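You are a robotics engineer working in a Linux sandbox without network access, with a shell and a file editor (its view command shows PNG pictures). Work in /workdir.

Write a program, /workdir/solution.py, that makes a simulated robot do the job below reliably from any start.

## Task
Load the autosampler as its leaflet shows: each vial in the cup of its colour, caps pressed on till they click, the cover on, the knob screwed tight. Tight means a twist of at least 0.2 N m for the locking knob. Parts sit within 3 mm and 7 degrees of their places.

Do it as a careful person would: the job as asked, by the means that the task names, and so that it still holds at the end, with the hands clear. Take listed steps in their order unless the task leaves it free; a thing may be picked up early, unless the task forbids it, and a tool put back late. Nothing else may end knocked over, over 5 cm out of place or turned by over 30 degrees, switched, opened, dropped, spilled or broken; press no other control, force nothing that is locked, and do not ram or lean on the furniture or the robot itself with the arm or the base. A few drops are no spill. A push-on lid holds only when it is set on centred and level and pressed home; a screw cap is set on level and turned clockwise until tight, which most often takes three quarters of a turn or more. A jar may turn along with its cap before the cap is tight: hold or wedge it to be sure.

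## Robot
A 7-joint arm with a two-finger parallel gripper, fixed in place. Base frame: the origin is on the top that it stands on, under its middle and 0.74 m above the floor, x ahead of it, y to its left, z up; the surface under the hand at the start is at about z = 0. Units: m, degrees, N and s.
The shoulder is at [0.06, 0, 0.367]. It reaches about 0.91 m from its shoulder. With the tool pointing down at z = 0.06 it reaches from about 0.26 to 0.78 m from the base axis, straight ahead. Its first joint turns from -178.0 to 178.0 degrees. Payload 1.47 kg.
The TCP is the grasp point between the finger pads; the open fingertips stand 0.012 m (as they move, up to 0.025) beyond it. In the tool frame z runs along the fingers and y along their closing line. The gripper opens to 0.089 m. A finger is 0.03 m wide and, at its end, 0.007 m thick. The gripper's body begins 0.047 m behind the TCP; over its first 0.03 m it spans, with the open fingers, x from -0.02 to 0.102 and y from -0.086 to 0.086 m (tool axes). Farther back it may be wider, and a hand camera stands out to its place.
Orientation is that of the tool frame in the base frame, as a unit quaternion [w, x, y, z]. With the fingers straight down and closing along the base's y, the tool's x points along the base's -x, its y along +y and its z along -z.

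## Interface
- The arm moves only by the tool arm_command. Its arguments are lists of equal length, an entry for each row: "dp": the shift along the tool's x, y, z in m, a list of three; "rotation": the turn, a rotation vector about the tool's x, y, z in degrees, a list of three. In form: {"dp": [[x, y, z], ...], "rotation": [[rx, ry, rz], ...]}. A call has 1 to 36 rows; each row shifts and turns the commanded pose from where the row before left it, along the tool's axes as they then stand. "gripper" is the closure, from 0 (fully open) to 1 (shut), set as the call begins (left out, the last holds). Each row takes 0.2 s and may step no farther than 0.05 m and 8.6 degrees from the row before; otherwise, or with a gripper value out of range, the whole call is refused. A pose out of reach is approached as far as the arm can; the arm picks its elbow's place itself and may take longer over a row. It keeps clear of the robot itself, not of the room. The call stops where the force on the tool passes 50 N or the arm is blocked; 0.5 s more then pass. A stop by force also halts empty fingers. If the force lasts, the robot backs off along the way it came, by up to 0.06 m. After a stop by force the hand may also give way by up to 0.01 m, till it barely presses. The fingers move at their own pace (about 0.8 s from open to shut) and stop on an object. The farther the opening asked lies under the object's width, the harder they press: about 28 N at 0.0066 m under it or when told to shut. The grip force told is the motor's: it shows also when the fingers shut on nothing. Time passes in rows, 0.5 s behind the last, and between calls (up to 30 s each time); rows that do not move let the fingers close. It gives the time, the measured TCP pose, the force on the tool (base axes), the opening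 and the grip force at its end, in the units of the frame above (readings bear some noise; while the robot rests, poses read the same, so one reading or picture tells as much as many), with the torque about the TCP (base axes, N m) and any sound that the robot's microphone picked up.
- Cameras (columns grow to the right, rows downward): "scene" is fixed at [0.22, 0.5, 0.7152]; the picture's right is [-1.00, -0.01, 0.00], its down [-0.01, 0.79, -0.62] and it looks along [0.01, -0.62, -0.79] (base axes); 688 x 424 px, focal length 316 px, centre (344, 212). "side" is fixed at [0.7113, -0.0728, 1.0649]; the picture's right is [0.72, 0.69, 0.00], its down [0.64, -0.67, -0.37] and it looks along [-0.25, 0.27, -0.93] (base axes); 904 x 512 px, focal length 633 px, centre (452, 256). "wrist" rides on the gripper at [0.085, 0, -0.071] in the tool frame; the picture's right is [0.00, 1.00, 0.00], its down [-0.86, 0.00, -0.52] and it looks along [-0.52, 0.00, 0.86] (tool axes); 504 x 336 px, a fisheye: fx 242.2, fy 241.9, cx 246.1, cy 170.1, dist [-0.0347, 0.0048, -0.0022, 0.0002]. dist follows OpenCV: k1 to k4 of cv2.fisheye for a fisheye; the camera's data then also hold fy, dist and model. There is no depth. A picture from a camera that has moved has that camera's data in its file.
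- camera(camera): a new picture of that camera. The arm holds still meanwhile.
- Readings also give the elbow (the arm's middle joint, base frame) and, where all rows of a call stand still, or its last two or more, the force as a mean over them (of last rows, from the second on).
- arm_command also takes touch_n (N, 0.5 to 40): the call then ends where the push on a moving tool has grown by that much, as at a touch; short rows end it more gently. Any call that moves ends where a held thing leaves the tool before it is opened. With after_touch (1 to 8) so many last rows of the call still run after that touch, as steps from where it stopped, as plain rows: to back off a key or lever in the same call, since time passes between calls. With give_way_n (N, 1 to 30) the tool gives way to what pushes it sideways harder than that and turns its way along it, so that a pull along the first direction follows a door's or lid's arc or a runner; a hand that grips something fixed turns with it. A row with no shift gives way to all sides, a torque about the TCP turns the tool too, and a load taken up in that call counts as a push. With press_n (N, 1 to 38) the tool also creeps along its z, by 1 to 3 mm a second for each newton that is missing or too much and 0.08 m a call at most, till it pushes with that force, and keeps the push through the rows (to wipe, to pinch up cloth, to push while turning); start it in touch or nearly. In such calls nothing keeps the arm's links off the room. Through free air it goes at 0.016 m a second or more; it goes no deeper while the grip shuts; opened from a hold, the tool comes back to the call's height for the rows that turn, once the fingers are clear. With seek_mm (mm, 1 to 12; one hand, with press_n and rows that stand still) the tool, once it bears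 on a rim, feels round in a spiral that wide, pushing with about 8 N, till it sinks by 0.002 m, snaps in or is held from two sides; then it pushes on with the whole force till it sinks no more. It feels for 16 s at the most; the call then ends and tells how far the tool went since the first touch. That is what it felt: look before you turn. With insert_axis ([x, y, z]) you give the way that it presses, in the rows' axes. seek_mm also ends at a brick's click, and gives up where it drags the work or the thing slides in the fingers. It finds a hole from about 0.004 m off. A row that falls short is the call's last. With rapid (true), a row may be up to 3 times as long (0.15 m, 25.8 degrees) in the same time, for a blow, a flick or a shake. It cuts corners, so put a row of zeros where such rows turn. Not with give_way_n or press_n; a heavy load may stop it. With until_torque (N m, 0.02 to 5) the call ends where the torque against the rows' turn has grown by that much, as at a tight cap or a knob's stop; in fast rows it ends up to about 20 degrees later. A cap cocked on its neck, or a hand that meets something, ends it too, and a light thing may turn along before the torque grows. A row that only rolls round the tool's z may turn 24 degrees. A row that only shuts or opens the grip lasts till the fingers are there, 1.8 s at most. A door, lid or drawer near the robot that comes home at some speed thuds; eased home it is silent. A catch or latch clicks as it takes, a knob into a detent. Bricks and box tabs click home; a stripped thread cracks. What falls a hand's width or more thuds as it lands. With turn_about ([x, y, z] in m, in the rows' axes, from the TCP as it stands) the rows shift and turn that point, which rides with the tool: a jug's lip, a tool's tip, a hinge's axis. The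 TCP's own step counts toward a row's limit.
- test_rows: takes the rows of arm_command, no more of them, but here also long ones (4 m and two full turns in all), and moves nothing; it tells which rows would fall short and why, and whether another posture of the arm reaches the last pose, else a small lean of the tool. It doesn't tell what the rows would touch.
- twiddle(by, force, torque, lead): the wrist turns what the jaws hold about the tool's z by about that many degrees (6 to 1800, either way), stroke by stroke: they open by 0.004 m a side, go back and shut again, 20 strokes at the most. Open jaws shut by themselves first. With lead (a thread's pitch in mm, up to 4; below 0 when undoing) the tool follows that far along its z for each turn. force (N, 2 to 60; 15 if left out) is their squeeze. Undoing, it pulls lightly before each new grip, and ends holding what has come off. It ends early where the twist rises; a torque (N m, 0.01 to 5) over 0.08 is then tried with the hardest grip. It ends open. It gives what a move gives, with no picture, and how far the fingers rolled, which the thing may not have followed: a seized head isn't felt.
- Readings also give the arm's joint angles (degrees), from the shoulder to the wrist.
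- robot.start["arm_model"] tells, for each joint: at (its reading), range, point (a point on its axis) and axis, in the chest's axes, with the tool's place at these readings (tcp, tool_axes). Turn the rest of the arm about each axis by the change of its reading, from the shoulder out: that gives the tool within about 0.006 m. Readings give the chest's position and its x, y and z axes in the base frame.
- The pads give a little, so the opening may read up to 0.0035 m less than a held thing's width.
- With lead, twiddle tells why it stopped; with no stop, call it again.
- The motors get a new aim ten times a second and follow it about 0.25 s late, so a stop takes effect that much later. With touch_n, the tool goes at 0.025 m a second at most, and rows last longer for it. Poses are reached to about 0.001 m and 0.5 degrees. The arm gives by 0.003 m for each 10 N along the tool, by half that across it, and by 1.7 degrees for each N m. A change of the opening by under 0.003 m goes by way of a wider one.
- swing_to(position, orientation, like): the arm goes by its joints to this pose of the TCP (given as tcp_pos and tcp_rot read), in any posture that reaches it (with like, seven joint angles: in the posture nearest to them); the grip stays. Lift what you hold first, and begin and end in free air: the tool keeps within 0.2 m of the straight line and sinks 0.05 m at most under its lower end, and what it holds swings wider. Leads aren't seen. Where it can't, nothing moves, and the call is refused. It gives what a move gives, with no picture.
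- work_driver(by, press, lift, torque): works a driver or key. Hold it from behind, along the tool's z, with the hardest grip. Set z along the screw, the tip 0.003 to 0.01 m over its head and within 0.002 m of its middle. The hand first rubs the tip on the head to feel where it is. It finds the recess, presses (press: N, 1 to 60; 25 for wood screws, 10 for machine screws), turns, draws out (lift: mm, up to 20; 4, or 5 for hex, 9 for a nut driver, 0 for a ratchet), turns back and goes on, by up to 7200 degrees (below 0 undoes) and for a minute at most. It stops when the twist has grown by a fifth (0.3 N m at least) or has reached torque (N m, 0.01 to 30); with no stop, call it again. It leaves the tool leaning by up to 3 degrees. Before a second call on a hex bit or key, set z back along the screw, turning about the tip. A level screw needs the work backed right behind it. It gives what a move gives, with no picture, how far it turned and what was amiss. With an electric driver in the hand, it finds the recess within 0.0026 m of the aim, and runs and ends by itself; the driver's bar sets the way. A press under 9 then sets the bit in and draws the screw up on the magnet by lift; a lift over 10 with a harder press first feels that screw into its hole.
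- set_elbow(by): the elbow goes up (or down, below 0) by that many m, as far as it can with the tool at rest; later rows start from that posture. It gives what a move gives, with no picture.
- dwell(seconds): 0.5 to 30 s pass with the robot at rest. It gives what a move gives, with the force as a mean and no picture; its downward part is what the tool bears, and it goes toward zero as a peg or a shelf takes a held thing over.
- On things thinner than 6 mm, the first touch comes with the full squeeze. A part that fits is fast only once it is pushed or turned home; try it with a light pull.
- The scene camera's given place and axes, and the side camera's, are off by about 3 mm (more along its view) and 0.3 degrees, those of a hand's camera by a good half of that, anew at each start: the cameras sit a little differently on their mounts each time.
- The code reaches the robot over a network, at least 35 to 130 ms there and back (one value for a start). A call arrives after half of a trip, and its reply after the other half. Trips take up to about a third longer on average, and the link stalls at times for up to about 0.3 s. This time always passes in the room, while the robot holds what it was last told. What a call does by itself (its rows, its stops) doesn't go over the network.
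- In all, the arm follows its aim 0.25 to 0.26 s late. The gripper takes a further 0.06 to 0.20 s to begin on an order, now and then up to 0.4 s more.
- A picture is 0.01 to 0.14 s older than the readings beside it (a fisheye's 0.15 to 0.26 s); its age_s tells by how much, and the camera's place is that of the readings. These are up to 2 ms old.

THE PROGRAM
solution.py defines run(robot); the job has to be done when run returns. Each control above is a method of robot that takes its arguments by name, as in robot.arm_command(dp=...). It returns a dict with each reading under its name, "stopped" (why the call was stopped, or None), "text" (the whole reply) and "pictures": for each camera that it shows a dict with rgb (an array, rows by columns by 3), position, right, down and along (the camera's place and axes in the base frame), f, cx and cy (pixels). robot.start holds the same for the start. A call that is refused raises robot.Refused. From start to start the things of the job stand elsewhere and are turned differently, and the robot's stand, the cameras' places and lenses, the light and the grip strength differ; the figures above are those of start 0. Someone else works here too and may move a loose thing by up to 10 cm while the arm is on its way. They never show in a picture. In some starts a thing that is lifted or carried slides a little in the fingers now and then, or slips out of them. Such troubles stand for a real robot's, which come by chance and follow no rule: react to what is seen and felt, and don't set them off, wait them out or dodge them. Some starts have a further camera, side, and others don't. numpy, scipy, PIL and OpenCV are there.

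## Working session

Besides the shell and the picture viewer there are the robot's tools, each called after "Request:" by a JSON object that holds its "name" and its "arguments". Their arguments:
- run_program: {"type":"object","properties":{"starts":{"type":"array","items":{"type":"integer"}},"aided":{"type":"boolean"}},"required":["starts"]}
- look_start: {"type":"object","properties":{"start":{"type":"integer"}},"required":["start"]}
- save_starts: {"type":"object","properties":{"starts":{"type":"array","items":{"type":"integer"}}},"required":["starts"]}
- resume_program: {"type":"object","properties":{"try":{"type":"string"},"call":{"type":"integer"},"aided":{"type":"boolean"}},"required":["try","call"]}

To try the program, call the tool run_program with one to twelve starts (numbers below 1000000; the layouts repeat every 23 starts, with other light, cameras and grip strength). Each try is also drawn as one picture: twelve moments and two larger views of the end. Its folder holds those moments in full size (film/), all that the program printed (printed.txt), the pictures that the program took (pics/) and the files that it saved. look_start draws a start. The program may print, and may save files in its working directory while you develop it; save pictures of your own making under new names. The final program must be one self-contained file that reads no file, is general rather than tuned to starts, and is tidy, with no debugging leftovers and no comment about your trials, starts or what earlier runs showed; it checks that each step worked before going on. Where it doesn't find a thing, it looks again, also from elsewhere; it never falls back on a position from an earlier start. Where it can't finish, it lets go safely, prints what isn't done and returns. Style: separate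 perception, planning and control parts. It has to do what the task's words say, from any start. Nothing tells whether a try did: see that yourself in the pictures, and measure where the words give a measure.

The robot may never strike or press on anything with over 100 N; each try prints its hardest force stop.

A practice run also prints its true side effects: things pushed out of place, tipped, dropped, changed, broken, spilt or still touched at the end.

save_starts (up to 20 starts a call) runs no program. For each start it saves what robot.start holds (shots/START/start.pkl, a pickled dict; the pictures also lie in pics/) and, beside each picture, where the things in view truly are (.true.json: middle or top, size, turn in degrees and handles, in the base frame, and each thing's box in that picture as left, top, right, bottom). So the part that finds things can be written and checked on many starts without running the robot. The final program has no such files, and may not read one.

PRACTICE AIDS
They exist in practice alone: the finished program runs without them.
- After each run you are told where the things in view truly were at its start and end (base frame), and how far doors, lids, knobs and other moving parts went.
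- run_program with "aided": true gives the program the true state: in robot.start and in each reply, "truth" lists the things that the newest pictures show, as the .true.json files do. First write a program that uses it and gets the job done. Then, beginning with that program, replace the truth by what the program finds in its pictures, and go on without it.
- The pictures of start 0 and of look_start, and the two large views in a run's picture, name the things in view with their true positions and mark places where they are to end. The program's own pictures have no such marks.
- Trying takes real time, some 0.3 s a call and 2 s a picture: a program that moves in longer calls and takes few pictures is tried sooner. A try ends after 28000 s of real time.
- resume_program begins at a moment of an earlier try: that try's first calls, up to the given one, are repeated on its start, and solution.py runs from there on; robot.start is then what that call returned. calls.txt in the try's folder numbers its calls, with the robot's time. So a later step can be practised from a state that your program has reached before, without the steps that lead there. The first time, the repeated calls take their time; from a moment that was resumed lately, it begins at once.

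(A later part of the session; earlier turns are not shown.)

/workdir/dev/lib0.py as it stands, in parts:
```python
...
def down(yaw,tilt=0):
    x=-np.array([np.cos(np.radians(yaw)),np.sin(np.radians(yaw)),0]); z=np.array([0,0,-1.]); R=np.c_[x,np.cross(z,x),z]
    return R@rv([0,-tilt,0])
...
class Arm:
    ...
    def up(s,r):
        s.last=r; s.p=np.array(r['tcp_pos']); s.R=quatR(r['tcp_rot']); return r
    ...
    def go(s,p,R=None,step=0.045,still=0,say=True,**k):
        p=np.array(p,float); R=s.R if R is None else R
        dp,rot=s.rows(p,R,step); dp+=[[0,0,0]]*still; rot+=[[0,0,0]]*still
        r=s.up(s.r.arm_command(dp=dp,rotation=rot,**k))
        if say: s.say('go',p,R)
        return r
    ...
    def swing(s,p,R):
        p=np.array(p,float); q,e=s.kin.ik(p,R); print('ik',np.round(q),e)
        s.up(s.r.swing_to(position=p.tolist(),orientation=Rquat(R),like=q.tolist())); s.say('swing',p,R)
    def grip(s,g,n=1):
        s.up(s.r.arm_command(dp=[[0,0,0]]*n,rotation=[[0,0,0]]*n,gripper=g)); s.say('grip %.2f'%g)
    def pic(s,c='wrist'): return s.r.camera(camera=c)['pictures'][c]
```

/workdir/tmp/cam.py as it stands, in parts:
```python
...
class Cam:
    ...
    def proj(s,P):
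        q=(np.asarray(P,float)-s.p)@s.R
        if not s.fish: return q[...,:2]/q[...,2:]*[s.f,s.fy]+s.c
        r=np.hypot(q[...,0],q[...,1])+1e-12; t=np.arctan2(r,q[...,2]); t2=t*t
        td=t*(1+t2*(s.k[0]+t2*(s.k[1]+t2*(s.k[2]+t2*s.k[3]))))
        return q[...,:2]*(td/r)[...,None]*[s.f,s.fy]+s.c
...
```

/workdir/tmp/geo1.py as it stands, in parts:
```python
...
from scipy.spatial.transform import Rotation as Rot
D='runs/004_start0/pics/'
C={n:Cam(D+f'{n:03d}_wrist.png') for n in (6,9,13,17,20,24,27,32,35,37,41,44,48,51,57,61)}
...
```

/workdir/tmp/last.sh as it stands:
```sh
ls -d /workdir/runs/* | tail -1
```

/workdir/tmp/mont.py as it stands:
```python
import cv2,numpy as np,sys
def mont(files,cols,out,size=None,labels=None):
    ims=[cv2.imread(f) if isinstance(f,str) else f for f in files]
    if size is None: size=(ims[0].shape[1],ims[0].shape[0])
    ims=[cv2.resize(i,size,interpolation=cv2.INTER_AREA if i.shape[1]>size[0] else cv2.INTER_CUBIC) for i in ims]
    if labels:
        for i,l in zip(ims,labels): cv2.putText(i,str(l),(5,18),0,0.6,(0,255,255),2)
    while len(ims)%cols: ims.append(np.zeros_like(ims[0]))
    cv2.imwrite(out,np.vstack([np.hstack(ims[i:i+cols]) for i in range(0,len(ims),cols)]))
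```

```bash
cd /workdir; cat $(sh tmp/last.sh)/printed.txt | cut -c1-330 | head -75
```

```text
ik [  0.  -9.   0. 140.   0.  49. 175.] 0.026105822024165875
swing 2.2 [0.45   0.0002 0.2497] err mm [ 0.   0.2 -0.3] deg [-0.23  0.23 -0.23] F [0.4, 0.6, 0.0] T [-0.02, -0.01, 0.03] gap 0.0888 0.0 [-27 -10  27 140   6  49 176]  
go 3.0 [ 0.4501 -0.0001  0.2502] err mm [ 0.1 -0.3  0.5] deg [ 0.11 -0.11  0.  ] F [0.5, 0.1, -1.0] T [0.0, 0.0, -0.02] gap 0.0888 0.0 [-27 -10  27 140   6  49 176]  {'mean force': [0.19, -0.2, -0.07]}
go 3.8 [ 0.4502 -0.0001  0.2502] err mm [0.1 0.  0. ] deg [0. 0. 0.] F [0.7, -0.1, 0.3] T [-0.01, 0.01, 0.0] gap 0.0888 0.1 [-27 -10  27 140   6  49 176]  {'mean force': [0.28, 0.22, 0.02]}
go 4.6 [ 0.4502 -0.0001  0.2502] err mm [0. 0. 0.] deg [0. 0. 0.] F [0.3, -0.5, -0.9] T [-0.01, -0.02, -0.01] gap 0.0888 0.1 [-27 -10  27 140   6  49 176]  {'mean force': [-0.08, -0.13, 0.04]}
go 7.5 [0.4479 0.201  0.2486] err mm [-2.1  1.  -1.4] deg [-0.16  0.    0.32] F [-0.2, 0.0, 0.3] T [0.01, -0.01, 0.0] gap 0.0888 0.0 [ -8   0  36 131   0  49 117]  
go 8.3 [0.4499 0.1985 0.2508] err mm [-0.1 -1.5  0.8] deg [0.   0.   0.08] F [0.6, 0.0, 0.5] T [-0.04, 0.03, -0.02] gap 0.0888 0.1 [ -9   0  36 131   0  50 117]  
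go 9.1 [0.4508 0.1999 0.2502] err mm [ 0.8 -0.1  0.2] deg [0.49 0.16 0.  ] F [-0.5, 0.1, -0.1] T [-0.01, 0.03, 0.01] gap 0.0888 0.2 [ -9   0  36 131   1  49 116]  
go 11.9 [0.2491 0.3501 0.2493] err mm [-0.9  0.1 -0.7] deg [-0.15 -0.45 -0.1 ] F [0.5, -1.1, 0.5] T [0.0, 0.03, 0.03] gap 0.0888 0.0 [ 15 -11  46 139  10  49  64]  
go 12.7 [0.2497 0.3499 0.2494] err mm [-0.3 -0.1 -0.6] deg [-0.23  0.02  0.02] F [-0.6, 0.5, -0.3] T [0.0, 0.01, 0.01] gap 0.0888 0.1 [ 15 -11  46 138  10  50  64]  
go 13.4 [0.2508 0.3501 0.2505] err mm [0.8 0.1 0.5] deg [0.35 0.08 0.02] F [0.5, -0.1, 0.1] T [0.0, 0.01, -0.02] gap 0.0888 0.1 [ 15 -11  46 139  11  49  63]  
go 16.2 [0.6521 0.1998 0.2512] err mm [ 2.1 -0.2  1.2] deg [-0.16  0.32  0.  ] F [0.7, -0.2, -0.5] T [-0.02, 0.01, -0.02] gap 0.0888 0.0 [  4  36  21  81 -13  65 116]  
go 17.0 [0.6501 0.2003 0.2502] err mm [0.1 0.3 0.2] deg [-0.16  0.    0.  ] F [0.0, 0.7, 0.3] T [-0.02, 0.03, 0.02] gap 0.0888 0.1 [  4  35  21  83 -13  64 116]  
go 17.8 [0.6492 0.2007 0.2499] err mm [-0.8  0.7 -0.1] deg [ 0.16 -0.32  0.16] F [-0.3, -0.1, -0.5] T [-0.04, -0.03, 0.05] gap 0.0888 0.0 [  3  35  21  83 -13  64 116]  
go 22.3 [0.6488 0.1167 0.2078] err mm [-1.2 16.7  7.8] deg [-0.32  0.13 23.21] F [0.3, 0.3, -0.1] T [-0.01, 0.04, 0.04] gap 0.0888 0.0 [  61   88 -100   87   88  100  175]  {'out of reach, approached as far as the arm can': 'row 15 (row 15: joint 7 at its end (1 is at the shoulder); short by 0.008 m and 8.0 degrees)'}
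go 23.8 [0.6486 0.1175 0.2077] err mm [-1.4 17.5  7.7] deg [-0.32  0.13 23.21] F [0.0, 0.7, -0.1] T [-0.01, -0.03, 0.03] gap 0.0888 0.1 [  62   88 -100   87   88  100  175]  {'out of reach, approached as far as the arm can': 'row 1 (row 1: joint 7 at its end (1 is at the shoulder); short by 0.006 m and 8.0 degrees)'}
go 24.6 [0.6487 0.1175 0.2078] err mm [-1.3 17.5  7.8] deg [-0.32  0.13 23.21] F [-0.8, 0.4, -0.6] T [0.04, 0.01, -0.04] gap 0.0888 0.2 [  62   88 -100   87   88  100  175]  {'out of reach, approached as far as the arm can': 'row 1 (row 1: joint 7 at its end (1 is at the shoulder); short by 0.006 m and 8.0 degrees)'}
go 25.4 [0.6466 0.1173 0.2076] err mm [346.6 117.3 -42.4] deg [-0.19  0.34 98.21] F [-0.2, 0.3, -0.4] T [-0.01, 0.0, 0.03] gap 0.0888 0.0 [  62   88 -101   88   89  101  175]  {'out of reach, approached as far as the arm can': 'row 1 (row 1: joint 7 at its end (1 is at the shoulder); short by 0.028 m and 7.0 degrees)'}
go 26.2 [0.6417 0.1151 0.2077] err mm [341.7 115.1 -42.3] deg [ 0.13 -0.22 97.16] F [-0.6, -0.8, -0.1] T [0.02, -0.01, -0.01] gap 0.0888 0.0 [  62   88 -101   90   88  101  175]  {'out of reach, approached as far as the arm can': 'row 1 (row 1: joint 7 at its end (1 is at the shoulder); short by 0.022 m and 7.0 degrees)'}
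go 27.0 [0.6396 0.1155 0.2075] err mm [339.6 115.5 -42.5] deg [ 0.18 -0.05 97.16] F [0.7, 0.1, -0.4] T [-0.02, 0.01, 0.0] gap 0.0888 0.1 [  63   88 -101   90   88  101  175]  {'out of reach, approached as far as the arm can': 'row 1 (row 1: joint 7 at its end (1 is at the shoulder); short by 0.026 m and 7.0 degrees)'}
go 28.5 [ 0.6003 -0.0349  0.0499] err mm [ 0.3 -4.9 -0.1] deg [0.11 0.11 0.11] F [0.4, 0.1, 0.0] T [-0.02, 0.01, 0.02] gap 0.0888 0.1 [ 58  99 -86 104 100  89 133]  
go 29.3 [ 0.5996 -0.0297  0.0509] err mm [-0.4  0.3  0.9] deg [-0.11  0.11 -0.11] F [-0.3, -0.3, -0.5] T [-0.01, 0.01, -0.02] gap 0.0888 0.0 [ 58  99 -86 104  99  88 134]  
go 30.1 [ 0.601  -0.0287  0.0497] err mm [ 1.   1.3 -0.3] deg [-0.11 -0.46 -0.11] F [0.4, 0.4, -0.1] T [0.03, -0.01, 0.01] gap 0.0888 0.0 [ 59  99 -86 104 100  88 134]  
grip 0.00 30.9 [ 0.6009 -0.0287  0.0497]  F [-0.4, 0.1, 1.0] T [0.0, 0.0, 0.02] gap 0.0888 0.1 [ 59  99 -86 104 100  88 134]  {'mean force': [0.07, 0.35, 0.29]}
go 36.7 [ 0.6001 -0.0305  0.0123] err mm [ 0.1 -0.5  7.3] deg [ 0.    0.11 -0.11] F [0.6, 0.0, 0.5] T [0.07, -0.02, 0.03] gap 0.0888 0.2 [ 57  98 -80 102 100  82 134] stopped in row 22: the force on the tool changed by as much as was asked; the commanded pose now lies on the row's line, as far along as the tool got {'stopped in 
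dwell 37.8 [ 0.6003 -0.0305  0.0123]  F [-0.8, 0.2, 0.6] T [0.03, -0.03, 0.03] gap 0.0888 0.7 [ 57  98 -80 102 100  82 134]  {'mean force': [-0.22, 0.13, 0.21]}
grip 0.20 39.9 [ 0.6006 -0.0283  0.0506]  F [0.6, 0.9, -0.2] T [0.0, 0.05, 0.01] gap 0.0709 0.1 [ 58  95 -84 104  96  85 133]  {'mean force': [-0.12, -0.01, 0.19]}
go 44.6 [ 0.599  -0.0313  0.0184] err mm [-1.  -1.3 13.4] deg [ 0.    0.11 -0.11] F [-0.1, -1.1, 1.3] T [0.01, -0.04, 0.01] gap 0.0709 0.7 [ 58  97 -80 103  99  82 134] stopped in row 16: the force on the tool changed by as much as was asked; the commanded pose now lies on the row's line, as far along as the tool got {'stopped i
dwell 45.7 [ 0.5989 -0.0299  0.0185]  F [0.0, 0.1, 0.2] T [0.01, -0.02, -0.01] gap 0.0709 0.0 [ 58  97 -80 103  99  82 134]  {'mean force': [0.0, -0.17, 0.36]}
grip 0.40 47.8 [ 0.6004 -0.03    0.0489]  F [0.5, -0.3, 0.0] T [-0.01, -0.01, 0.03] gap 0.0526 0.0 [ 58  94 -83 104  96  84 133]  {'mean force': [-0.17, 0.1, -0.23]}
go 51.9 [ 0.6007 -0.0319  0.0223] err mm [ 0.7 -1.9 17.3] deg [ 0.    0.23 -0.23] F [0.0, 0.0, 1.5] T [-0.02, -0.01, 0.04] gap 0.0526 0.1 [ 57  96 -81 103  98  82 134] stopped in row 13: the force on the tool changed by as much as was asked; the commanded pose now lies on the row's line, as far along as the tool got {'stopped in
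dwell 53.0 [ 0.5997 -0.0317  0.0224]  F [-0.2, 0.0, 0.3] T [0.02, 0.0, -0.03] gap 0.0526 0.0 [ 57  96 -81 103  98  82 134]  {'mean force': [-0.34, -0.18, 0.11]}
grip 0.55 54.9 [ 0.5996 -0.0318  0.0514]  F [0.3, 0.6, -0.2] T [-0.01, 0.01, 0.06] gap 0.0399 0.0 [ 58  94 -83 105  96  84 133]  {'mean force': [0.17, -0.12, 0.01]}
go 58.4 [ 0.6001 -0.0284  0.0243] err mm [ 0.1  1.6 19.3] deg [0.11 0.23 0.34] F [-0.5, 0.6, 1.0] T [0.0, -0.01, -0.01] gap 0.0399 0.2 [ 58  96 -80 103  98  82 133] stopped in row 9: the force on the tool changed by as much as was asked; the commanded pose now lies on the row's line, as far along as the tool got {'stopped in row
dwell 59.5 [ 0.6002 -0.0284  0.0243]  F [-0.1, 0.2, 0.6] T [0.01, -0.02, -0.01] gap 0.0399 0.0 [ 58  96 -80 103  98  82 133]  {'mean force': [-0.16, -0.31, 0.53]}
grip 0.65 61.4 [ 0.6003 -0.0286  0.05  ]  F [0.5, -0.2, 0.4] T [-0.02, -0.01, 0.02] gap 0.0308 0.1 [ 58  93 -82 104  95  83 133]  {'mean force': [-0.11, 0.09, 0.34]}
go 64.8 [ 0.6007 -0.031   0.0253] err mm [ 0.7 -1.  20.3] deg [-0.46  0.23 -0.11] F [-0.5, 0.2, 0.7] T [0.01, 0.01, -0.01] gap 0.0308 0.1 [ 57  96 -80 103  97  82 134] stopped in row 10: the force on the tool changed by as much as was asked; the commanded pose now lies on the row's line, as far along as the tool got {'stopped in
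dwell 65.9 [ 0.6008 -0.031   0.0253]  F [0.6, -0.8, 0.1] T [-0.03, -0.02, -0.01] gap 0.0308 0.1 [ 57  96 -80 103  97  82 134]  {'mean force': [-0.43, 0.01, 0.25]}
grip 0.75 68.0 [ 0.5998 -0.03    0.0499]  F [0.2, -0.2, 0.6] T [0.01, -0.01, -0.03] gap 0.0221 0.1 [ 58  93 -82 104  95  83 133]  {'mean force': [-0.02, 0.06, -0.03]}
go 71.1 [ 0.5995 -0.0301  0.0253] err mm [-0.5 -0.1 20.3] deg [ 0.    0.23 -0.11] F [-0.4, -1.1, 0.3] T [0.01, 0.0, -0.01] gap 0.0221 0.0 [ 57  95 -80 103  97  81 134] stopped in row 8: the force on the tool changed by as much as was asked; the commanded pose now lies on the row's line, as far along as the tool got {'stopped in 
dwell 72.2 [ 0.5995 -0.0301  0.0253]  F [0.6, -1.0, 0.4] T [-0.01, -0.02, 0.01] gap 0.0221 0.0 [ 57  95 -80 103  97  81 134]  {'mean force': [0.1, -0.14, 0.05]}
grip 0.90 74.2 [ 0.5987 -0.0307  0.0499]  F [-0.8, 0.7, 0.2] T [-0.01, -0.02, 0.02] gap 0.008 0.1 [ 58  92 -82 105  95  82 132]  {'mean force': [-0.23, 0.04, 0.07]}
go 77.6 [ 0.6012 -0.0292  0.025 ] err mm [ 1.2  0.8 20. ] deg [ 0.    0.   -0.23] F [0.2, 1.2, 0.3] T [-0.02, -0.05, 0.03] gap 0.008 0.1 [ 57  94 -80 103  97  81 134] stopped in row 9: the force on the tool changed by as much as was asked; the commanded pose now lies on the row's line, as far along as the tool got {'stopped in r
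dwell 78.7 [ 0.6012 -0.0292  0.025 ]  F [-0.6, 0.6, 1.0] T [0.01, -0.01, -0.02] gap 0.008 0.0 [ 57  94 -80 103  97  81 134]  {'mean force': [0.0, 0.04, 0.36]}
grip 1.00 80.5 [ 0.6002 -0.0288  0.0522]  F [0.1, 0.0, 0.0] T [0.03, -0.01, -0.02] gap 0.0001 22.6 [ 58  92 -82 104  94  82 133]  {'mean force': [0.24, -0.08, -0.25]}
go 83.4 [ 0.6003 -0.0312  0.0244] err mm [ 0.3 -1.2 19.4] deg [ 0.    0.   -0.23] F [-0.2, -0.1, 0.0] T [0.01, -0.01, -0.01] gap 0.0001 22.8 [ 57  94 -79 103  96  80 133] stopped in row 7: the force on the tool changed by as much as was asked; the commanded pose now lies on the row's line, as far along as the tool got {'stopped 
dwell 84.5 [ 0.6003 -0.0312  0.0244]  F [-0.1, 0.3, -0.1] T [0.0, 0.03, 0.02] gap 0.0001 23.0 [ 57  94 -79 103  96  80 133]  {'mean force': [0.05, -0.1, 0.36]}
clock: 85.4
tcp_pos: [0.599, -0.0299, 0.0506]
tcp_rot: [-0.001, 0.0, 1.0, 0.0]
ft_force: [-0.8, -0.2, 0.5]
wrist_torque: [0.01, 0.02, -0.01]
finger_gap: 0.0001
grip_force: 22.6
joint angles: [57.8, 91.4, -81.1, 104.3, 93.6, 81.8, 133.1]
elbow: [0.2611, 0.2174, 0.3477]
joints allow a turn about the tool's z of: [40.0, -310.0]
chest position: [-0.0, 0.0, 0.3669]
chest axes: [[1.0, 0.0, 0.0], [0.0, 1.0, 0.0], [0.0, 0.0, 1.0]]
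go 94.0 [0.6224 0.1576 0.0305] err mm [ 2.4 -2.4 12.5] deg [0.   0.23 0.23] F [0.4, -0.3, 0.7] T [-0.02, -0.01, 0.02] gap 0.0001 22.3 [ 69  95 -81  92  95  82 156] stopped in row 14: the force on the tool changed by as much as was asked; the commanded pose now lies on the row's line, as far along as the tool got {'stopped in row
dwell 95.1 [0.6224 0.1576 0.0305]  F [-0.8, 0.4, 0.2] T [0.04, 0.0, -0.01] gap 0.0001 21.4 [ 69  95 -81  92  95  82 156]  {'mean force': [-0.18, -0.08, 0.67]}
go 103.3 [0.6027 0.1267 0.0344] err mm [ 2.7 -1.3 10.4] deg [-0.11 -0.11 -0.34] F [0.5, 0.2, -0.2] T [0.02, -0.02, -0.01] gap 0.0001 22.5 [ 71  93 -80  99  95  81 151] stopped in row 16: the force on the tool changed by as much as was asked; the commanded pose now lies on the row's line, as far along as the tool got {'stopped in
dwell 104.3 [0.6018 0.1266 0.0342]  F [0.0, -0.5, 0.6] T [0.0, 0.0, 0.01] gap 0.0001 23.1 [ 71  93 -80 100  95  81 151]  {'mean force': [-0.33, -0.02, 0.52]}
go 113.0 [0.5204 0.2697 0.0663] err mm [ 0.4 -0.3 12.3] deg [-0.11 -0.11  0.11] F [-0.4, -0.8, 1.1] T [-0.01, 0.02, 0.0] gap 0.0001 21.8 [ 93  92 -83 106  93  84 166] stopped in row 16: the force on the tool changed by as much as was asked; the commanded pose now lies on the row's line, as far along as the tool got {'stopped in 
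dwell 114.1 [0.5204 0.2698 0.0663]  F [-0.2, -0.9, 0.7] T [0.02, 0.01, -0.02] gap 0.0001 22.6 [ 93  92 -83 106  93  84 166]  {'mean force': [-0.06, -0.27, 0.5]}
Traceback (most recent call last):
  File "solution.py", line 76, in run
    a.go([x,y,z+0.012],down(0),step=0.001,touch_n=3); a.up(robot.dwell(seconds=0.5)); a.say('dwell')
    ~~~~^^^^^^^^^^^^^^^^^^^^^^^^^^^^^^^^^^^^^^^^^^^^
  File "solution.py", line 47, in go
    r=s.up(s.r.arm_command(dp=dp,rotation=rot,**k))
```

```bash
cd /workdir; tail -5 runs/005_start0/calls.txt; python3 -c "
import sys,glob; sys.path.insert(0,'tmp')
from mont import *
im=cv2.imread('runs/005_start0/film.png')[600:]
f=sorted(glob.glob('runs/005_start0/pics/*wrist.png'))[1:]
mont(f,4,'tmp/m2.png',size=(320,213))
cv2.imwrite('tmp/m1.png',np.vstack([im,cv2.imread('tmp/m2.png')]))
"
```

```text
88 114.1 s dwell
89 116.0 s arm_command
90 117.2 s arm_command
91 118.4 s arm_command
92 119.4 s arm_command
```

View /workdir/tmp/m1.png

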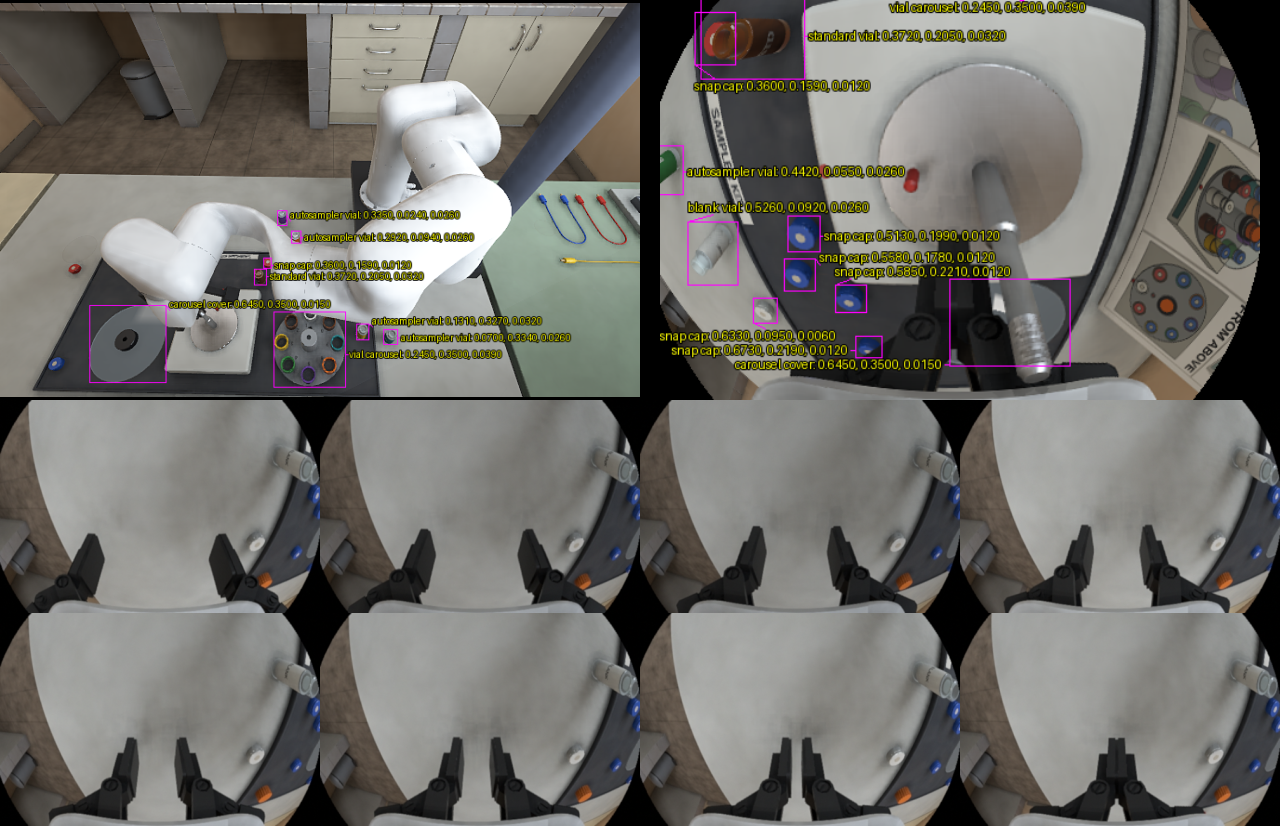

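```bash
cd /workdir; cat > dev/e2.py <<'E'
def run(robot):
    a=Arm(robot)
    a.swing([0.5,0.0,0.25],down(180))
    a.up(robot.dwell(seconds=1)); 
    P=np.array([0.5,0,0.25]); R=down(180)
    def say(t): print(t,'e',np.round((a.p-P)*1e3,1),np.round(np.degrees(Rot.from_matrix(a.R@R.T).as_rotvec()),1),a.last['joint angles'],a.last['clock'])
    def mv(d,n=1,still=0,t='',**k):
        nonlocal P
        d=np.array(d,float); P=P+d
        a.up(robot.arm_command(dp=[(R.T@d/n).tolist()]*n+[[0,0,0]]*still,rotation=[[0,0,0]]*(n+still),**k)); say('mv %s n%d s%d %s'%(d*1e3,n,still,k or ''))
    say('start')
    for i in range(2): mv([0,0,0])
    mv([0,0,-0.12],3); mv([0,0,0]); mv([0,0,0]); a.up(robot.dwell(seconds=1)); say('dwell')
    for i in range(4): mv([0,0,-0.01],1,2)
    for i in range(4): mv([0,0,-0.002],1,2)
    for i in range(5): mv([0.0005,0,0],1,2)
    for i in range(5): mv([0,0.0002,0],1,2)
    for i in range(3): mv([0,0,0.01],5,2)
    for i in range(3): mv([0,0,-0.01],5,2,touch_n=3)
    for i in range(3): mv([0,0,0.01],1,2,touch_n=3)
    for i in range(2):
        mv([0.1,0,0],3,2); mv([-0.1,0,0],3,2)
    for i in range(2):
        mv([0,-0.1,0],3,2); mv([0,0.1,0],3,2)
E
cat dev/lib0.py dev/e2.py > solution.py
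```

```text
(no output)
```

Request:
{"name": "run_program", "arguments": {"starts": [0]}}

```text
start 0: the program ran to its end; ended at 61 s after 43 calls; force stops 0; side effects: none; picture: runs/006_start0/film.png
truly, at the start (base frame, m): vial carousel middle [0.245, 0.35, 0.039], turned 0.0 degrees; blank vial middle [0.526, 0.092, 0.026], turned -23.0 degrees; standard vial middle [0.372, 0.205, 0.032], turned -40.0 degrees; autosampler vial middle [0.131, 0.327, 0.032], turned -22.0 degrees; autosampler vial middle [0.442, 0.055, 0.026], turned -131.0 degrees; autosampler vial middle [0.335, 0.024, 0.026], turned 71.0 degrees; autosampler vial middle [0.292, 0.094, 0.026], turned 136.0 degrees; autosampler vial middle [0.07, 0.334, 0.026], turned 125.0 degrees; standard vial middle [0.257, 0.193, 0.032], turned -118.0 degrees; carousel cover middle [0.645, 0.35, 0.015], turned 0.0 degrees; snap cap middle [0.633, 0.095, 0.006], turned 106.0 degrees; snap cap middle [0.36, 0.159, 0.012], turned -79.0 degrees; snap cap middle [0.513, 0.199, 0.012], turned 115.0 degrees; snap cap middle [0.585, 0.221, 0.012], turned -174.0 degrees; snap cap middle [0.673, 0.219, 0.012], turned 100.0 degrees; snap cap middle [0.558, 0.178, 0.012], turned -53.0 degrees
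truly, at the end (base frame, m): vial carousel middle [0.245, 0.35, 0.039], turned 0.0 degrees; blank vial middle [0.526, 0.092, 0.026], turned -23.0 degrees; standard vial middle [0.372, 0.205, 0.032], turned -40.0 degrees; autosampler vial middle [0.131, 0.327, 0.032], turned -22.0 degrees; autosampler vial middle [0.442, 0.055, 0.026], turned -131.0 degrees; autosampler vial middle [0.335, 0.024, 0.026], turned 71.0 degrees; autosampler vial middle [0.292, 0.094, 0.026], turned 136.0 degrees; autosampler vial middle [0.07, 0.334, 0.026], turned 125.0 degrees; standard vial middle [0.257, 0.193, 0.032], turned -118.0 degrees; carousel cover middle [0.645, 0.35, 0.015], turned 0.0 degrees; snap cap middle [0.633, 0.095, 0.006], turned 106.0 degrees; snap cap middle [0.36, 0.159, 0.012], turned -79.0 degrees; snap cap middle [0.513, 0.199, 0.012], turned 115.0 degrees; snap cap middle [0.585, 0.221, 0.012], turned -174.0 degrees; snap cap middle [0.673, 0.219, 0.012], turned 100.0 degrees; snap cap middle [0.558, 0.178, 0.012], turned -53.0 degrees
 22.7, 4.0] 26.1
mv [0.  0.2 0. ] n1 s2  e [-0.5 -0.3  0.1] [-0.2  0.1  0. ] [-5.2, 23.3, 4.7, 134.2, -5.3, 22.7, 4.0] 27.2
mv [0.  0.2 0. ] n1 s2  e [-0.5 -0.5  0.1] [-0.2  0.1  0. ] [-5.2, 23.3, 4.7, 134.2, -5.3, 22.7, 4.0] 28.4
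mv [0.  0.2 0. ] n1 s2  e [-0.5  0.4 -0. ] [-0.2  0.1  0. ] [-5.1, 23.3, 4.7, 134.2, -5.3, 22.7, 4.2] 29.6
mv [0.  0.2 0. ] n1 s2  e [-0.4  0.2 -0. ] [-0.2  0.1  0. ] [-5.1, 23.3, 4.7, 134.2, -5.3, 22.7, 4.2] 30.8
mv [0.  0.2 0. ] n1 s2  e [-0.4  0.9 -1.1] [-0.2  0.1  0. ] [-4.9, 23.5, 4.6, 134.2, -5.4, 22.6, 4.3] 32.0
mv [ 0.  0. 10.] n5 s2  e [-0.6  0.2 -0.6] [-0.2  0.1  0. ] [-5.2, 21.7, 4.9, 134.4, -5.0, 24.1, 3.9] 33.9
mv [ 0.  0. 10.] n5 s2  e [-0.7  0.4 -0. ] [-0.2  0.1  0. ] [-5.4, 19.9, 5.2, 134.7, -4.6, 25.6, 3.7] 35.9
mv [ 0.  0. 10.] n5 s2  e [-0.7  0.2  0.3] [-0.2  0.1  0. ] [-5.6, 18.3, 5.5, 134.7, -4.2, 27.2, 3.3] 37.9
mv [  0.   0. -10.] n5 s2 {'touch_n': 3} e [-0.1 -0.5 -0.2] [-0.2  0.1  0. ] [-5.5, 20.1, 5.2, 134.5, -4.6, 25.7, 3.5] 39.9
mv [  0.   0. -10.] n5 s2 {'touch_n': 3} e [-0.6 -0.4 -0.7] [-0.2  0.1  0. ] [-5.2, 21.7, 4.9, 134.4, -4.9, 24.1, 3.8] 41.9
mv [  0.   0. -10.] n5 s2 {'touch_n': 3} e [ 0.  -0.1  0.4] [-0.2  0.1  0. ] [-5.0, 23.3, 4.6, 134.1, -5.2, 22.8, 4.1] 43.8
mv [ 0.  0. 10.] n1 s2 {'touch_n': 3} e [-0.7 -0.1  0.5] [-0.2  0.1  0. ] [-5.2, 21.5, 4.9, 134.5, -4.9, 24.2, 3.8] 45.2
mv [ 0.  0. 10.] n1 s2 {'touch_n': 3} e [-1.1 -0.2  0.3] [-0.2  0.1  0. ] [-5.4, 19.9, 5.1, 134.7, -4.5, 25.7, 3.5] 46.6
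mv [ 0.  0. 10.] n1 s2 {'touch_n': 3} e [-0.7 -0.3 -0.3] [-0.2  0.1  0. ] [-5.5, 18.4, 5.3, 134.7, -4.2, 27.1, 3.3] 48.0
mv [100.   0.   0.] n3 s2  e [ 0.9 -0.5  2.5] [-0.2  0.1  0. ] [-4.4, 32.0, 4.7, 111.0, -4.5, 37.2, 3.2] 49.5
mv [-100.    0.    0.] n3 s2  e [ 1.9 -0.1  0.2] [-0.2  0.1  0. ] [-5.2, 18.7, 5.1, 134.1, -4.0, 27.4, 3.2] 51.3
mv [100.   0.   0.] n3 s2  e [-1.   2.6 -1.3] [-0.2  0.1  0. ] [-3.9, 32.2, 4.5, 111.4, -4.4, 36.7, 3.5] 52.8
mv [-100.    0.    0.] n3 s2  e [ 0.4 -0.4 -1.5] [-0.2  0.1  0. ] [-5.0, 18.7, 4.8, 134.5, -3.8, 27.0, 3.0] 54.4
mv [   0. -100.    0.] n3 s2  e [ 1.8 -0.4 -0.8] [0.  0.1 0. ] [-15.1, 20.2, 2.4, 131.8, -1.9, 28.1, -11.2] 56.0
mv [  0. 100.   0.] n3 s2  e [ 1.4 -2.   1.4] [-0.1  0.1  0.1] [-5.1, 18.4, 4.7, 134.3, -3.3, 27.5, 2.3] 57.6
mv [   0. -100.    0.] n3 s2  e [-1.3 -0.5  2.4] [0.  0.1 0.1] [-14.8, 19.3, 2.0, 132.5, -1.6, 28.3, -11.6] 59.1
mv [  0. 100.   0.] n3 s2  e [-0.2  0.2  3.8] [-0.1  0.1  0. ] [-4.6, 17.8, 4.5, 134.6, -3.1, 27.8, 2.4] 60.7
```

```bash
cd /workdir; cat $(sh tmp/last.sh)/printed.txt | cut -c1-200 | head -22
```

```text
ik [  0.   0.  -0. 130.   0.  50.  -0.] 3.357289815440321e-08
swing 3.3 [ 0.5004 -0.      0.2502] err mm [ 0.4 -0.   0.2] deg [0.34 0.11 0.  ] F [0.4, 0.6, 0.0] T [-0.02, -0.01, 0.03] gap 0.0888 0.0 [ -7   0   7 130   0  50   0]  
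start e [0.4 0.1 0.2] [-0.2  0.1  0. ] [-6.9, 0.2, 7.0, 130.2, -0.3, 49.7, 0.3] 4.9
mv [0. 0. 0.] n1 s0  e [0.4 0.1 0.2] [-0.2  0.1  0. ] [-6.9, 0.2, 7.0, 130.2, -0.3, 49.7, 0.3] 5.7
mv [0. 0. 0.] n1 s0  e [0.4 0.1 0.2] [-0.2  0.1  0. ] [-6.9, 0.2, 7.0, 130.2, -0.3, 49.7, 0.3] 6.5
mv [   0.    0. -120.] n3 s0  e [-0.5 -1.6  1. ] [-0.2  0.2  0. ] [-6.3, 15.1, 5.9, 135.2, -3.5, 30.0, 2.5] 7.6
mv [0. 0. 0.] n1 s0  e [-1.2 -1.6  0. ] [-0.2  0.1  0. ] [-6.3, 15.1, 5.9, 135.4, -3.5, 29.8, 2.5] 8.4
mv [0. 0. 0.] n1 s0  e [-1.1 -1.6  0.1] [-0.2  0.1  0. ] [-6.3, 15.1, 5.9, 135.3, -3.5, 29.8, 2.5] 9.2
dwell e [-1.1 -1.6  0.1] [-0.2  0.1  0. ] [-6.3, 15.1, 5.9, 135.3, -3.5, 29.8, 2.5] 10.8
mv [  0.   0. -10.] n1 s2  e [-1.1 -1.4  0.2] [-0.2  0.1  0. ] [-6.2, 16.6, 5.7, 135.4, -3.9, 28.2, 2.8] 11.9
mv [  0.   0. -10.] n1 s2  e [-0.9 -1.4  0.4] [-0.2  0.1  0. ] [-6.0, 18.2, 5.5, 135.3, -4.3, 26.7, 3.1] 13.1
mv [  0.   0. -10.] n1 s2  e [-2.4 -1.1 -0.6] [-0.2  0.1  0. ] [-5.7, 19.8, 5.2, 135.5, -4.7, 24.9, 3.4] 14.3
mv [  0.   0. -10.] n1 s2  e [-1.  -1.6 -0.5] [-0.2  0.1  0. ] [-5.5, 21.6, 4.9, 135.0, -5.1, 23.6, 3.7] 15.5
mv [ 0.  0. -2.] n1 s2  e [-0.7 -1.3  0.4] [-0.2  0.1  0. ] [-5.5, 21.9, 4.8, 135.0, -5.1, 23.4, 3.7] 16.6
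mv [ 0.  0. -2.] n1 s2  e [-1.  -0.2 -0. ] [-0.2  0.1  0. ] [-5.3, 22.2, 4.8, 135.0, -5.2, 23.0, 3.9] 17.8
mv [ 0.  0. -2.] n1 s2  e [-1.  -0.2  0.3] [-0.2  0.1  0. ] [-5.3, 22.6, 4.7, 134.9, -5.3, 22.7, 4.0] 19.0
mv [ 0.  0. -2.] n1 s2  e [-0.8 -1.3  0.2] [-0.2  0.1  0. ] [-5.3, 22.9, 4.7, 134.9, -5.3, 22.4, 3.9] 20.2
mv [0.5 0.  0. ] n1 s2  e [-0.3 -0.3 -0.2] [-0.2  0.1  0. ] [-5.2, 23.0, 4.7, 134.7, -5.3, 22.5, 4.0] 21.4
mv [0.5 0.  0. ] n1 s2  e [-0.8 -0.4 -0.1] [-0.2  0.1  0. ] [-5.2, 23.0, 4.7, 134.7, -5.3, 22.5, 4.0] 22.6
mv [0.5 0.  0. ] n1 s2  e [-0.5 -0.2 -0. ] [-0.2  0.1  0. ] [-5.2, 23.2, 4.7, 134.4, -5.3, 22.6, 4.0] 23.7
mv [0.5 0.  0. ] n1 s2  e [-1.  -0.2  0.1] [-0.2  0.1  0. ] [-5.2, 23.2, 4.7, 134.4, -5.3, 22.6, 4.0] 24.9
mv [0.5 0.  0. ] n1 s2  e [-0.5 -0.1  0.1] [-0.2  0.1  0. ] [-5.2, 23.3, 4.7, 134.2, -5.3, 22.7, 4.0] 26.1
```

```bash
cd /workdir; cat > tmp/geo2.py <<'E'
import sys; sys.path.insert(0,'tmp')
from cam import *
D='runs/004_start0/pics/'
def tv(c,x0,x1,y0,y1,z,res,step):
    X,Y=np.meshgrid(np.arange(x0,x1,res),np.arange(y1,y0,-res)); uv=c.proj(np.stack([X,Y,np.full_like(X,z)],-1)).astype(np.float32); im=cv2.remap(c.bgr,uv[...,0],uv[...,1],cv2.INTER_CUBIC)
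    for x in np.arange(np.ceil(x0/step)*step,x1,step):
        u=int(round((x-x0)/res)); cv2.line(im,(u,0),(u,10),(0,0,255)); cv2.putText(im,str(round(x*1000)),(u-12,22),0,0.35,(0,0,255))
        for y in np.arange(np.ceil(y0/step)*step,y1,step): cv2.circle(im,(u,int(round((y1-y)/res))),1,(0,255,255))
    for y in np.arange(np.ceil(y0/step)*step,y1,step):
        v=int(round((y1-y)/res)); cv2.putText(im,str(round(y*1000)),(2,v+4),0,0.35,(0,0,255))
    return im
a=tv(Cam(D+'000_side.png'),-0.2,1.0,-0.2,0.6,0.006,0.001,0.05)
b=tv(Cam(D+'000_scene.png'),-0.25,0.25,-0.2,0.2,0.1,0.001,0.05)
c=tv(Cam(D+'009_wrist.png'),0.325,0.575,0.225,0.425,0.042,0.0005,0.02)
d=tv(Cam(D+'041_wrist.png'),0.73,0.83,0.1,0.18,0.006,0.0002,0.01)
e=tv(Cam(D+'020_wrist.png'),0.145,0.345,0.27,0.43,0.032,0.0004,0.02)
f=tv(Cam(D+'020_wrist.png'),0.07,0.21,0.38,0.46,0.006,0.0002,0.01)
def fit(i,w,h): o=np.zeros((h,w,3),np.uint8); o[:min(h,i.shape[0]),:min(w,i.shape[1])]=i[:h,:w]; return o
cv2.imwrite('tmp/m1.png',np.vstack([np.hstack([fit(a,1200,800),np.vstack([fit(b,500,400),fit(c,500,400)])]),np.hstack([fit(d,500,400),fit(e,500,400),fit(f,700,400)])]))
E
python3 tmp/geo2.py
```

```text
(no output)
```

View /workdir/tmp/m1.png

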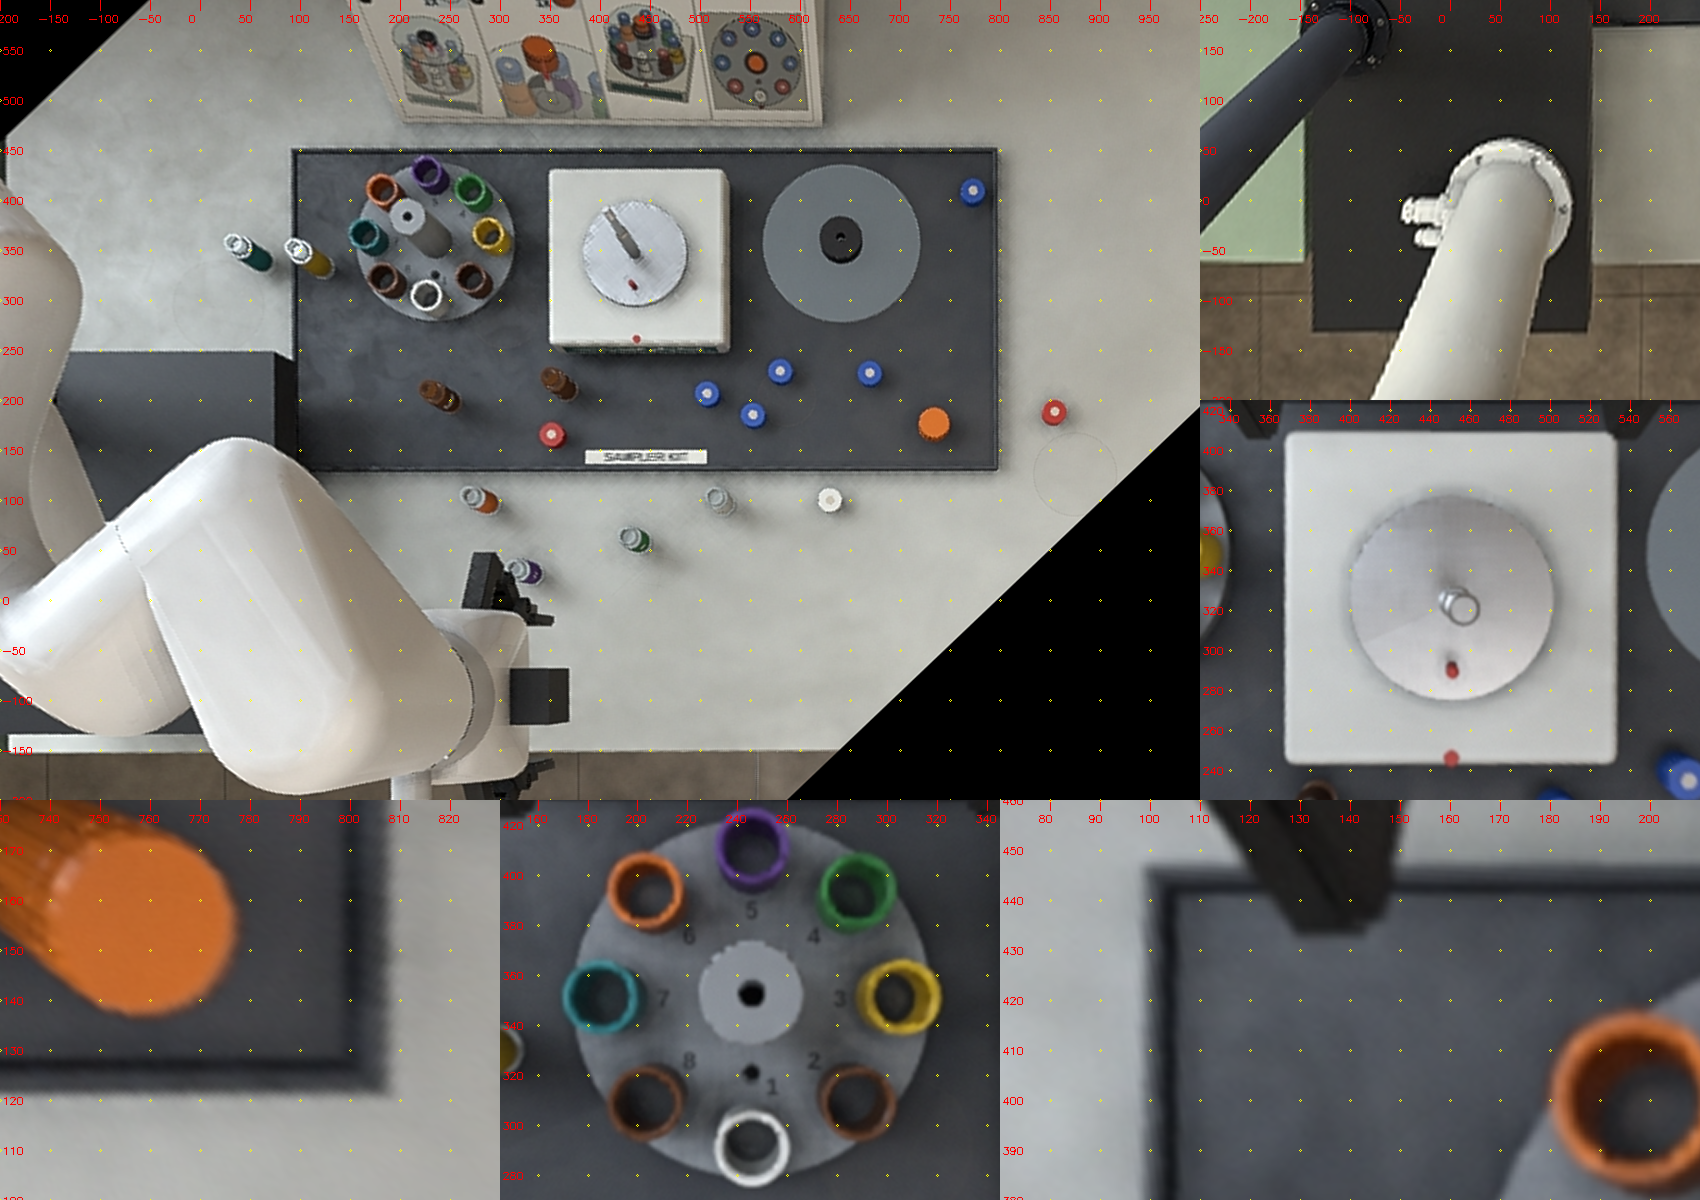

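```bash
cd /workdir; cat > dev/e3.py <<'E'
def run(robot):
    a=Arm(robot)
    a.swing([0.4,0.1,0.3],down(180))
    # hand held level in front of the scene camera
    c=robot.start['pictures']['scene']
    a.swing([0.25,0.25,0.40],down(180)); a.go(a.p,still=2); a.pic('scene'); a.pic('wrist')
    a.swing([0.25,0.25,0.40],down(270)); a.go(a.p,still=2); a.pic('scene'); a.pic('wrist')
    a.grip(0.66,3); a.pic('scene'); a.pic('wrist')
E
cat dev/lib0.py dev/e3.py > solution.py
```

```text
(no output)
```

Request:
{"name": "run_program", "arguments": {"starts": [0]}}

```text
start 0: the program ran to its end; ended at 12 s after 12 calls; force stops 0; side effects: none; picture: runs/007_start0/film.png
truly, at the start (base frame, m): vial carousel middle [0.245, 0.35, 0.039], turned 0.0 degrees; blank vial middle [0.526, 0.092, 0.026], turned -23.0 degrees; standard vial middle [0.372, 0.205, 0.032], turned -40.0 degrees; autosampler vial middle [0.131, 0.327, 0.032], turned -22.0 degrees; autosampler vial middle [0.442, 0.055, 0.026], turned -131.0 degrees; autosampler vial middle [0.335, 0.024, 0.026], turned 71.0 degrees; autosampler vial middle [0.292, 0.094, 0.026], turned 136.0 degrees; autosampler vial middle [0.07, 0.334, 0.026], turned 125.0 degrees; standard vial middle [0.257, 0.193, 0.032], turned -118.0 degrees; carousel cover middle [0.645, 0.35, 0.015], turned 0.0 degrees; snap cap middle [0.633, 0.095, 0.006], turned 106.0 degrees; snap cap middle [0.36, 0.159, 0.012], turned -79.0 degrees; snap cap middle [0.513, 0.199, 0.012], turned 115.0 degrees; snap cap middle [0.585, 0.221, 0.012], turned -174.0 degrees; snap cap middle [0.673, 0.219, 0.012], turned 100.0 degrees; snap cap middle [0.558, 0.178, 0.012], turned -53.0 degrees
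truly, at the end (base frame, m): vial carousel middle [0.245, 0.35, 0.039], turned 0.0 degrees; blank vial middle [0.526, 0.092, 0.026], turned -23.0 degrees; standard vial middle [0.372, 0.205, 0.032], turned -40.0 degrees; autosampler vial middle [0.131, 0.327, 0.032], turned -22.0 degrees; autosampler vial middle [0.442, 0.055, 0.026], turned -131.0 degrees; autosampler vial middle [0.335, 0.024, 0.026], turned 71.0 degrees; autosampler vial middle [0.292, 0.094, 0.026], turned 136.0 degrees; autosampler vial middle [0.07, 0.334, 0.026], turned 125.0 degrees; standard vial middle [0.257, 0.193, 0.032], turned -118.0 degrees; carousel cover middle [0.645, 0.35, 0.015], turned 0.0 degrees; snap cap middle [0.633, 0.095, 0.006], turned 106.0 degrees; snap cap middle [0.36, 0.159, 0.012], turned -79.0 degrees; snap cap middle [0.513, 0.199, 0.012], turned 115.0 degrees; snap cap middle [0.585, 0.221, 0.012], turned -174.0 degrees; snap cap middle [0.673, 0.219, 0.012], turned 100.0 degrees; snap cap middle [0.558, 0.178, 0.012], turned -53.0 degrees
ik [ 16. -21.   0. 142.   0.  59.  16.] 7.026499579093921e-06
swing 3.0 [0.4003 0.1004 0.3003] err mm [0.3 0.4 0.3] deg [0. 0. 0.] F [0.4, 0.6, 0.0] T [-0.02, -0.01, 0.03] gap 0.0888 0.0 [ 16 -21   0 142   0  58  16]  
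ik [ 53. -32.   0. 135.   0.  78.  53.] 6.1819671425797685e-06
swing 4.5 [0.2492 0.2498 0.3997] err mm [-0.8 -0.2 -0.3] deg [-0.   -0.34 -0.11] F [-0.1, 0.0, -0.4] T [0.01, -0.01, -0.01] gap 0.0888 0.0 [ 51 -33   2 135   1  78  52]  
go 5.7 [0.2503 0.2501 0.4   ] err mm [1.1 0.3 0.3] deg [ 0.    0.34 -0.  ] F [0.6, 0.3, -0.5] T [0.0, -0.01, -0.02] gap 0.0888 0.0 [ 51 -32   2 134   1  78  52]  {'mean force': [-0.26, -0.05, -0.11]}
ik [ 53. -32.   0. 135.   0.  78. -37.] 6.172954135168754e-06
swing 8.4 [0.2502 0.2502 0.3996] err mm [ 0.2  0.2 -0.4] deg [0. 0. 0.] F [0.1, 0.0, -0.1] T [-0.01, -0.02, 0.02] gap 0.0888 0.1 [ 53 -32   0 135   0  78 -37]  
go 9.6 [0.2502 0.2502 0.3996] err mm [0. 0. 0.] deg [0. 0. 0.] F [-0.8, 0.6, 0.0] T [-0.02, -0.02, 0.0] gap 0.0888 0.1 [ 53 -32   0 135   0  78 -37]  {'mean force': [0.16, -0.31, 0.21]}
grip 0.66 11.8 [0.2502 0.2501 0.3995]  F [0.9, -0.5, 0.1] T [0.01, -0.04, 0.02] gap 0.0302 0.2 [ 53 -32   0 135   0  78 -37]  {'mean force': [-0.02, -0.04, 0.15]}
```

```bash
cd /workdir; cat > tmp/geo3.py <<'E'
import sys,subprocess; sys.path.insert(0,'tmp')
from cam import *
D=subprocess.getoutput('sh tmp/last.sh')+'/pics/'
S=sorted(glob.glob(D+'*scene.png'))[1:]; W=sorted(glob.glob(D+'*wrist.png'))[1:]
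out=[]
Rm=np.array([[0,1,0],[-0.8554,0,-0.518],[-0.518,0,0.8554]]).T
for s,w,ax in zip(S,W,(0,1,1)):
    c=Cam(s); wc=Cam(w); R=wc.R@Rm.T; p=wc.p-R@np.array([0.0844,0.0004,-0.0709])
    res=0.0004; A,Z=np.meshgrid(np.arange(-0.12,0.13,res),np.arange(-0.22,0.06,res))
    P=p+A[...,None]*R[:,ax]+Z[...,None]*R[:,2]; uv=c.proj(P).astype(np.float32); im=cv2.remap(c.bgr,uv[...,0],uv[...,1],cv2.INTER_CUBIC)
    im=(255*(im/255.)**0.7).astype(np.uint8)
    for x in np.arange(-0.12,0.13,0.02):
        u=int(round((x+0.12)/res)); cv2.putText(im,str(round(x*1000)),(u-12,12),0,0.35,(0,0,255))
        for z in np.arange(-0.22,0.06,0.02):
            v=int(round((z+0.22)/res)); cv2.circle(im,(u,v),1,(0,255,255)); cv2.putText(im,str(round(z*1000)),(2,v+4),0,0.35,(0,0,255))
    out.append(im)
cv2.imwrite('tmp/m1.png',np.hstack(out))
E
python3 tmp/geo3.py
```

```text
(no output)
```

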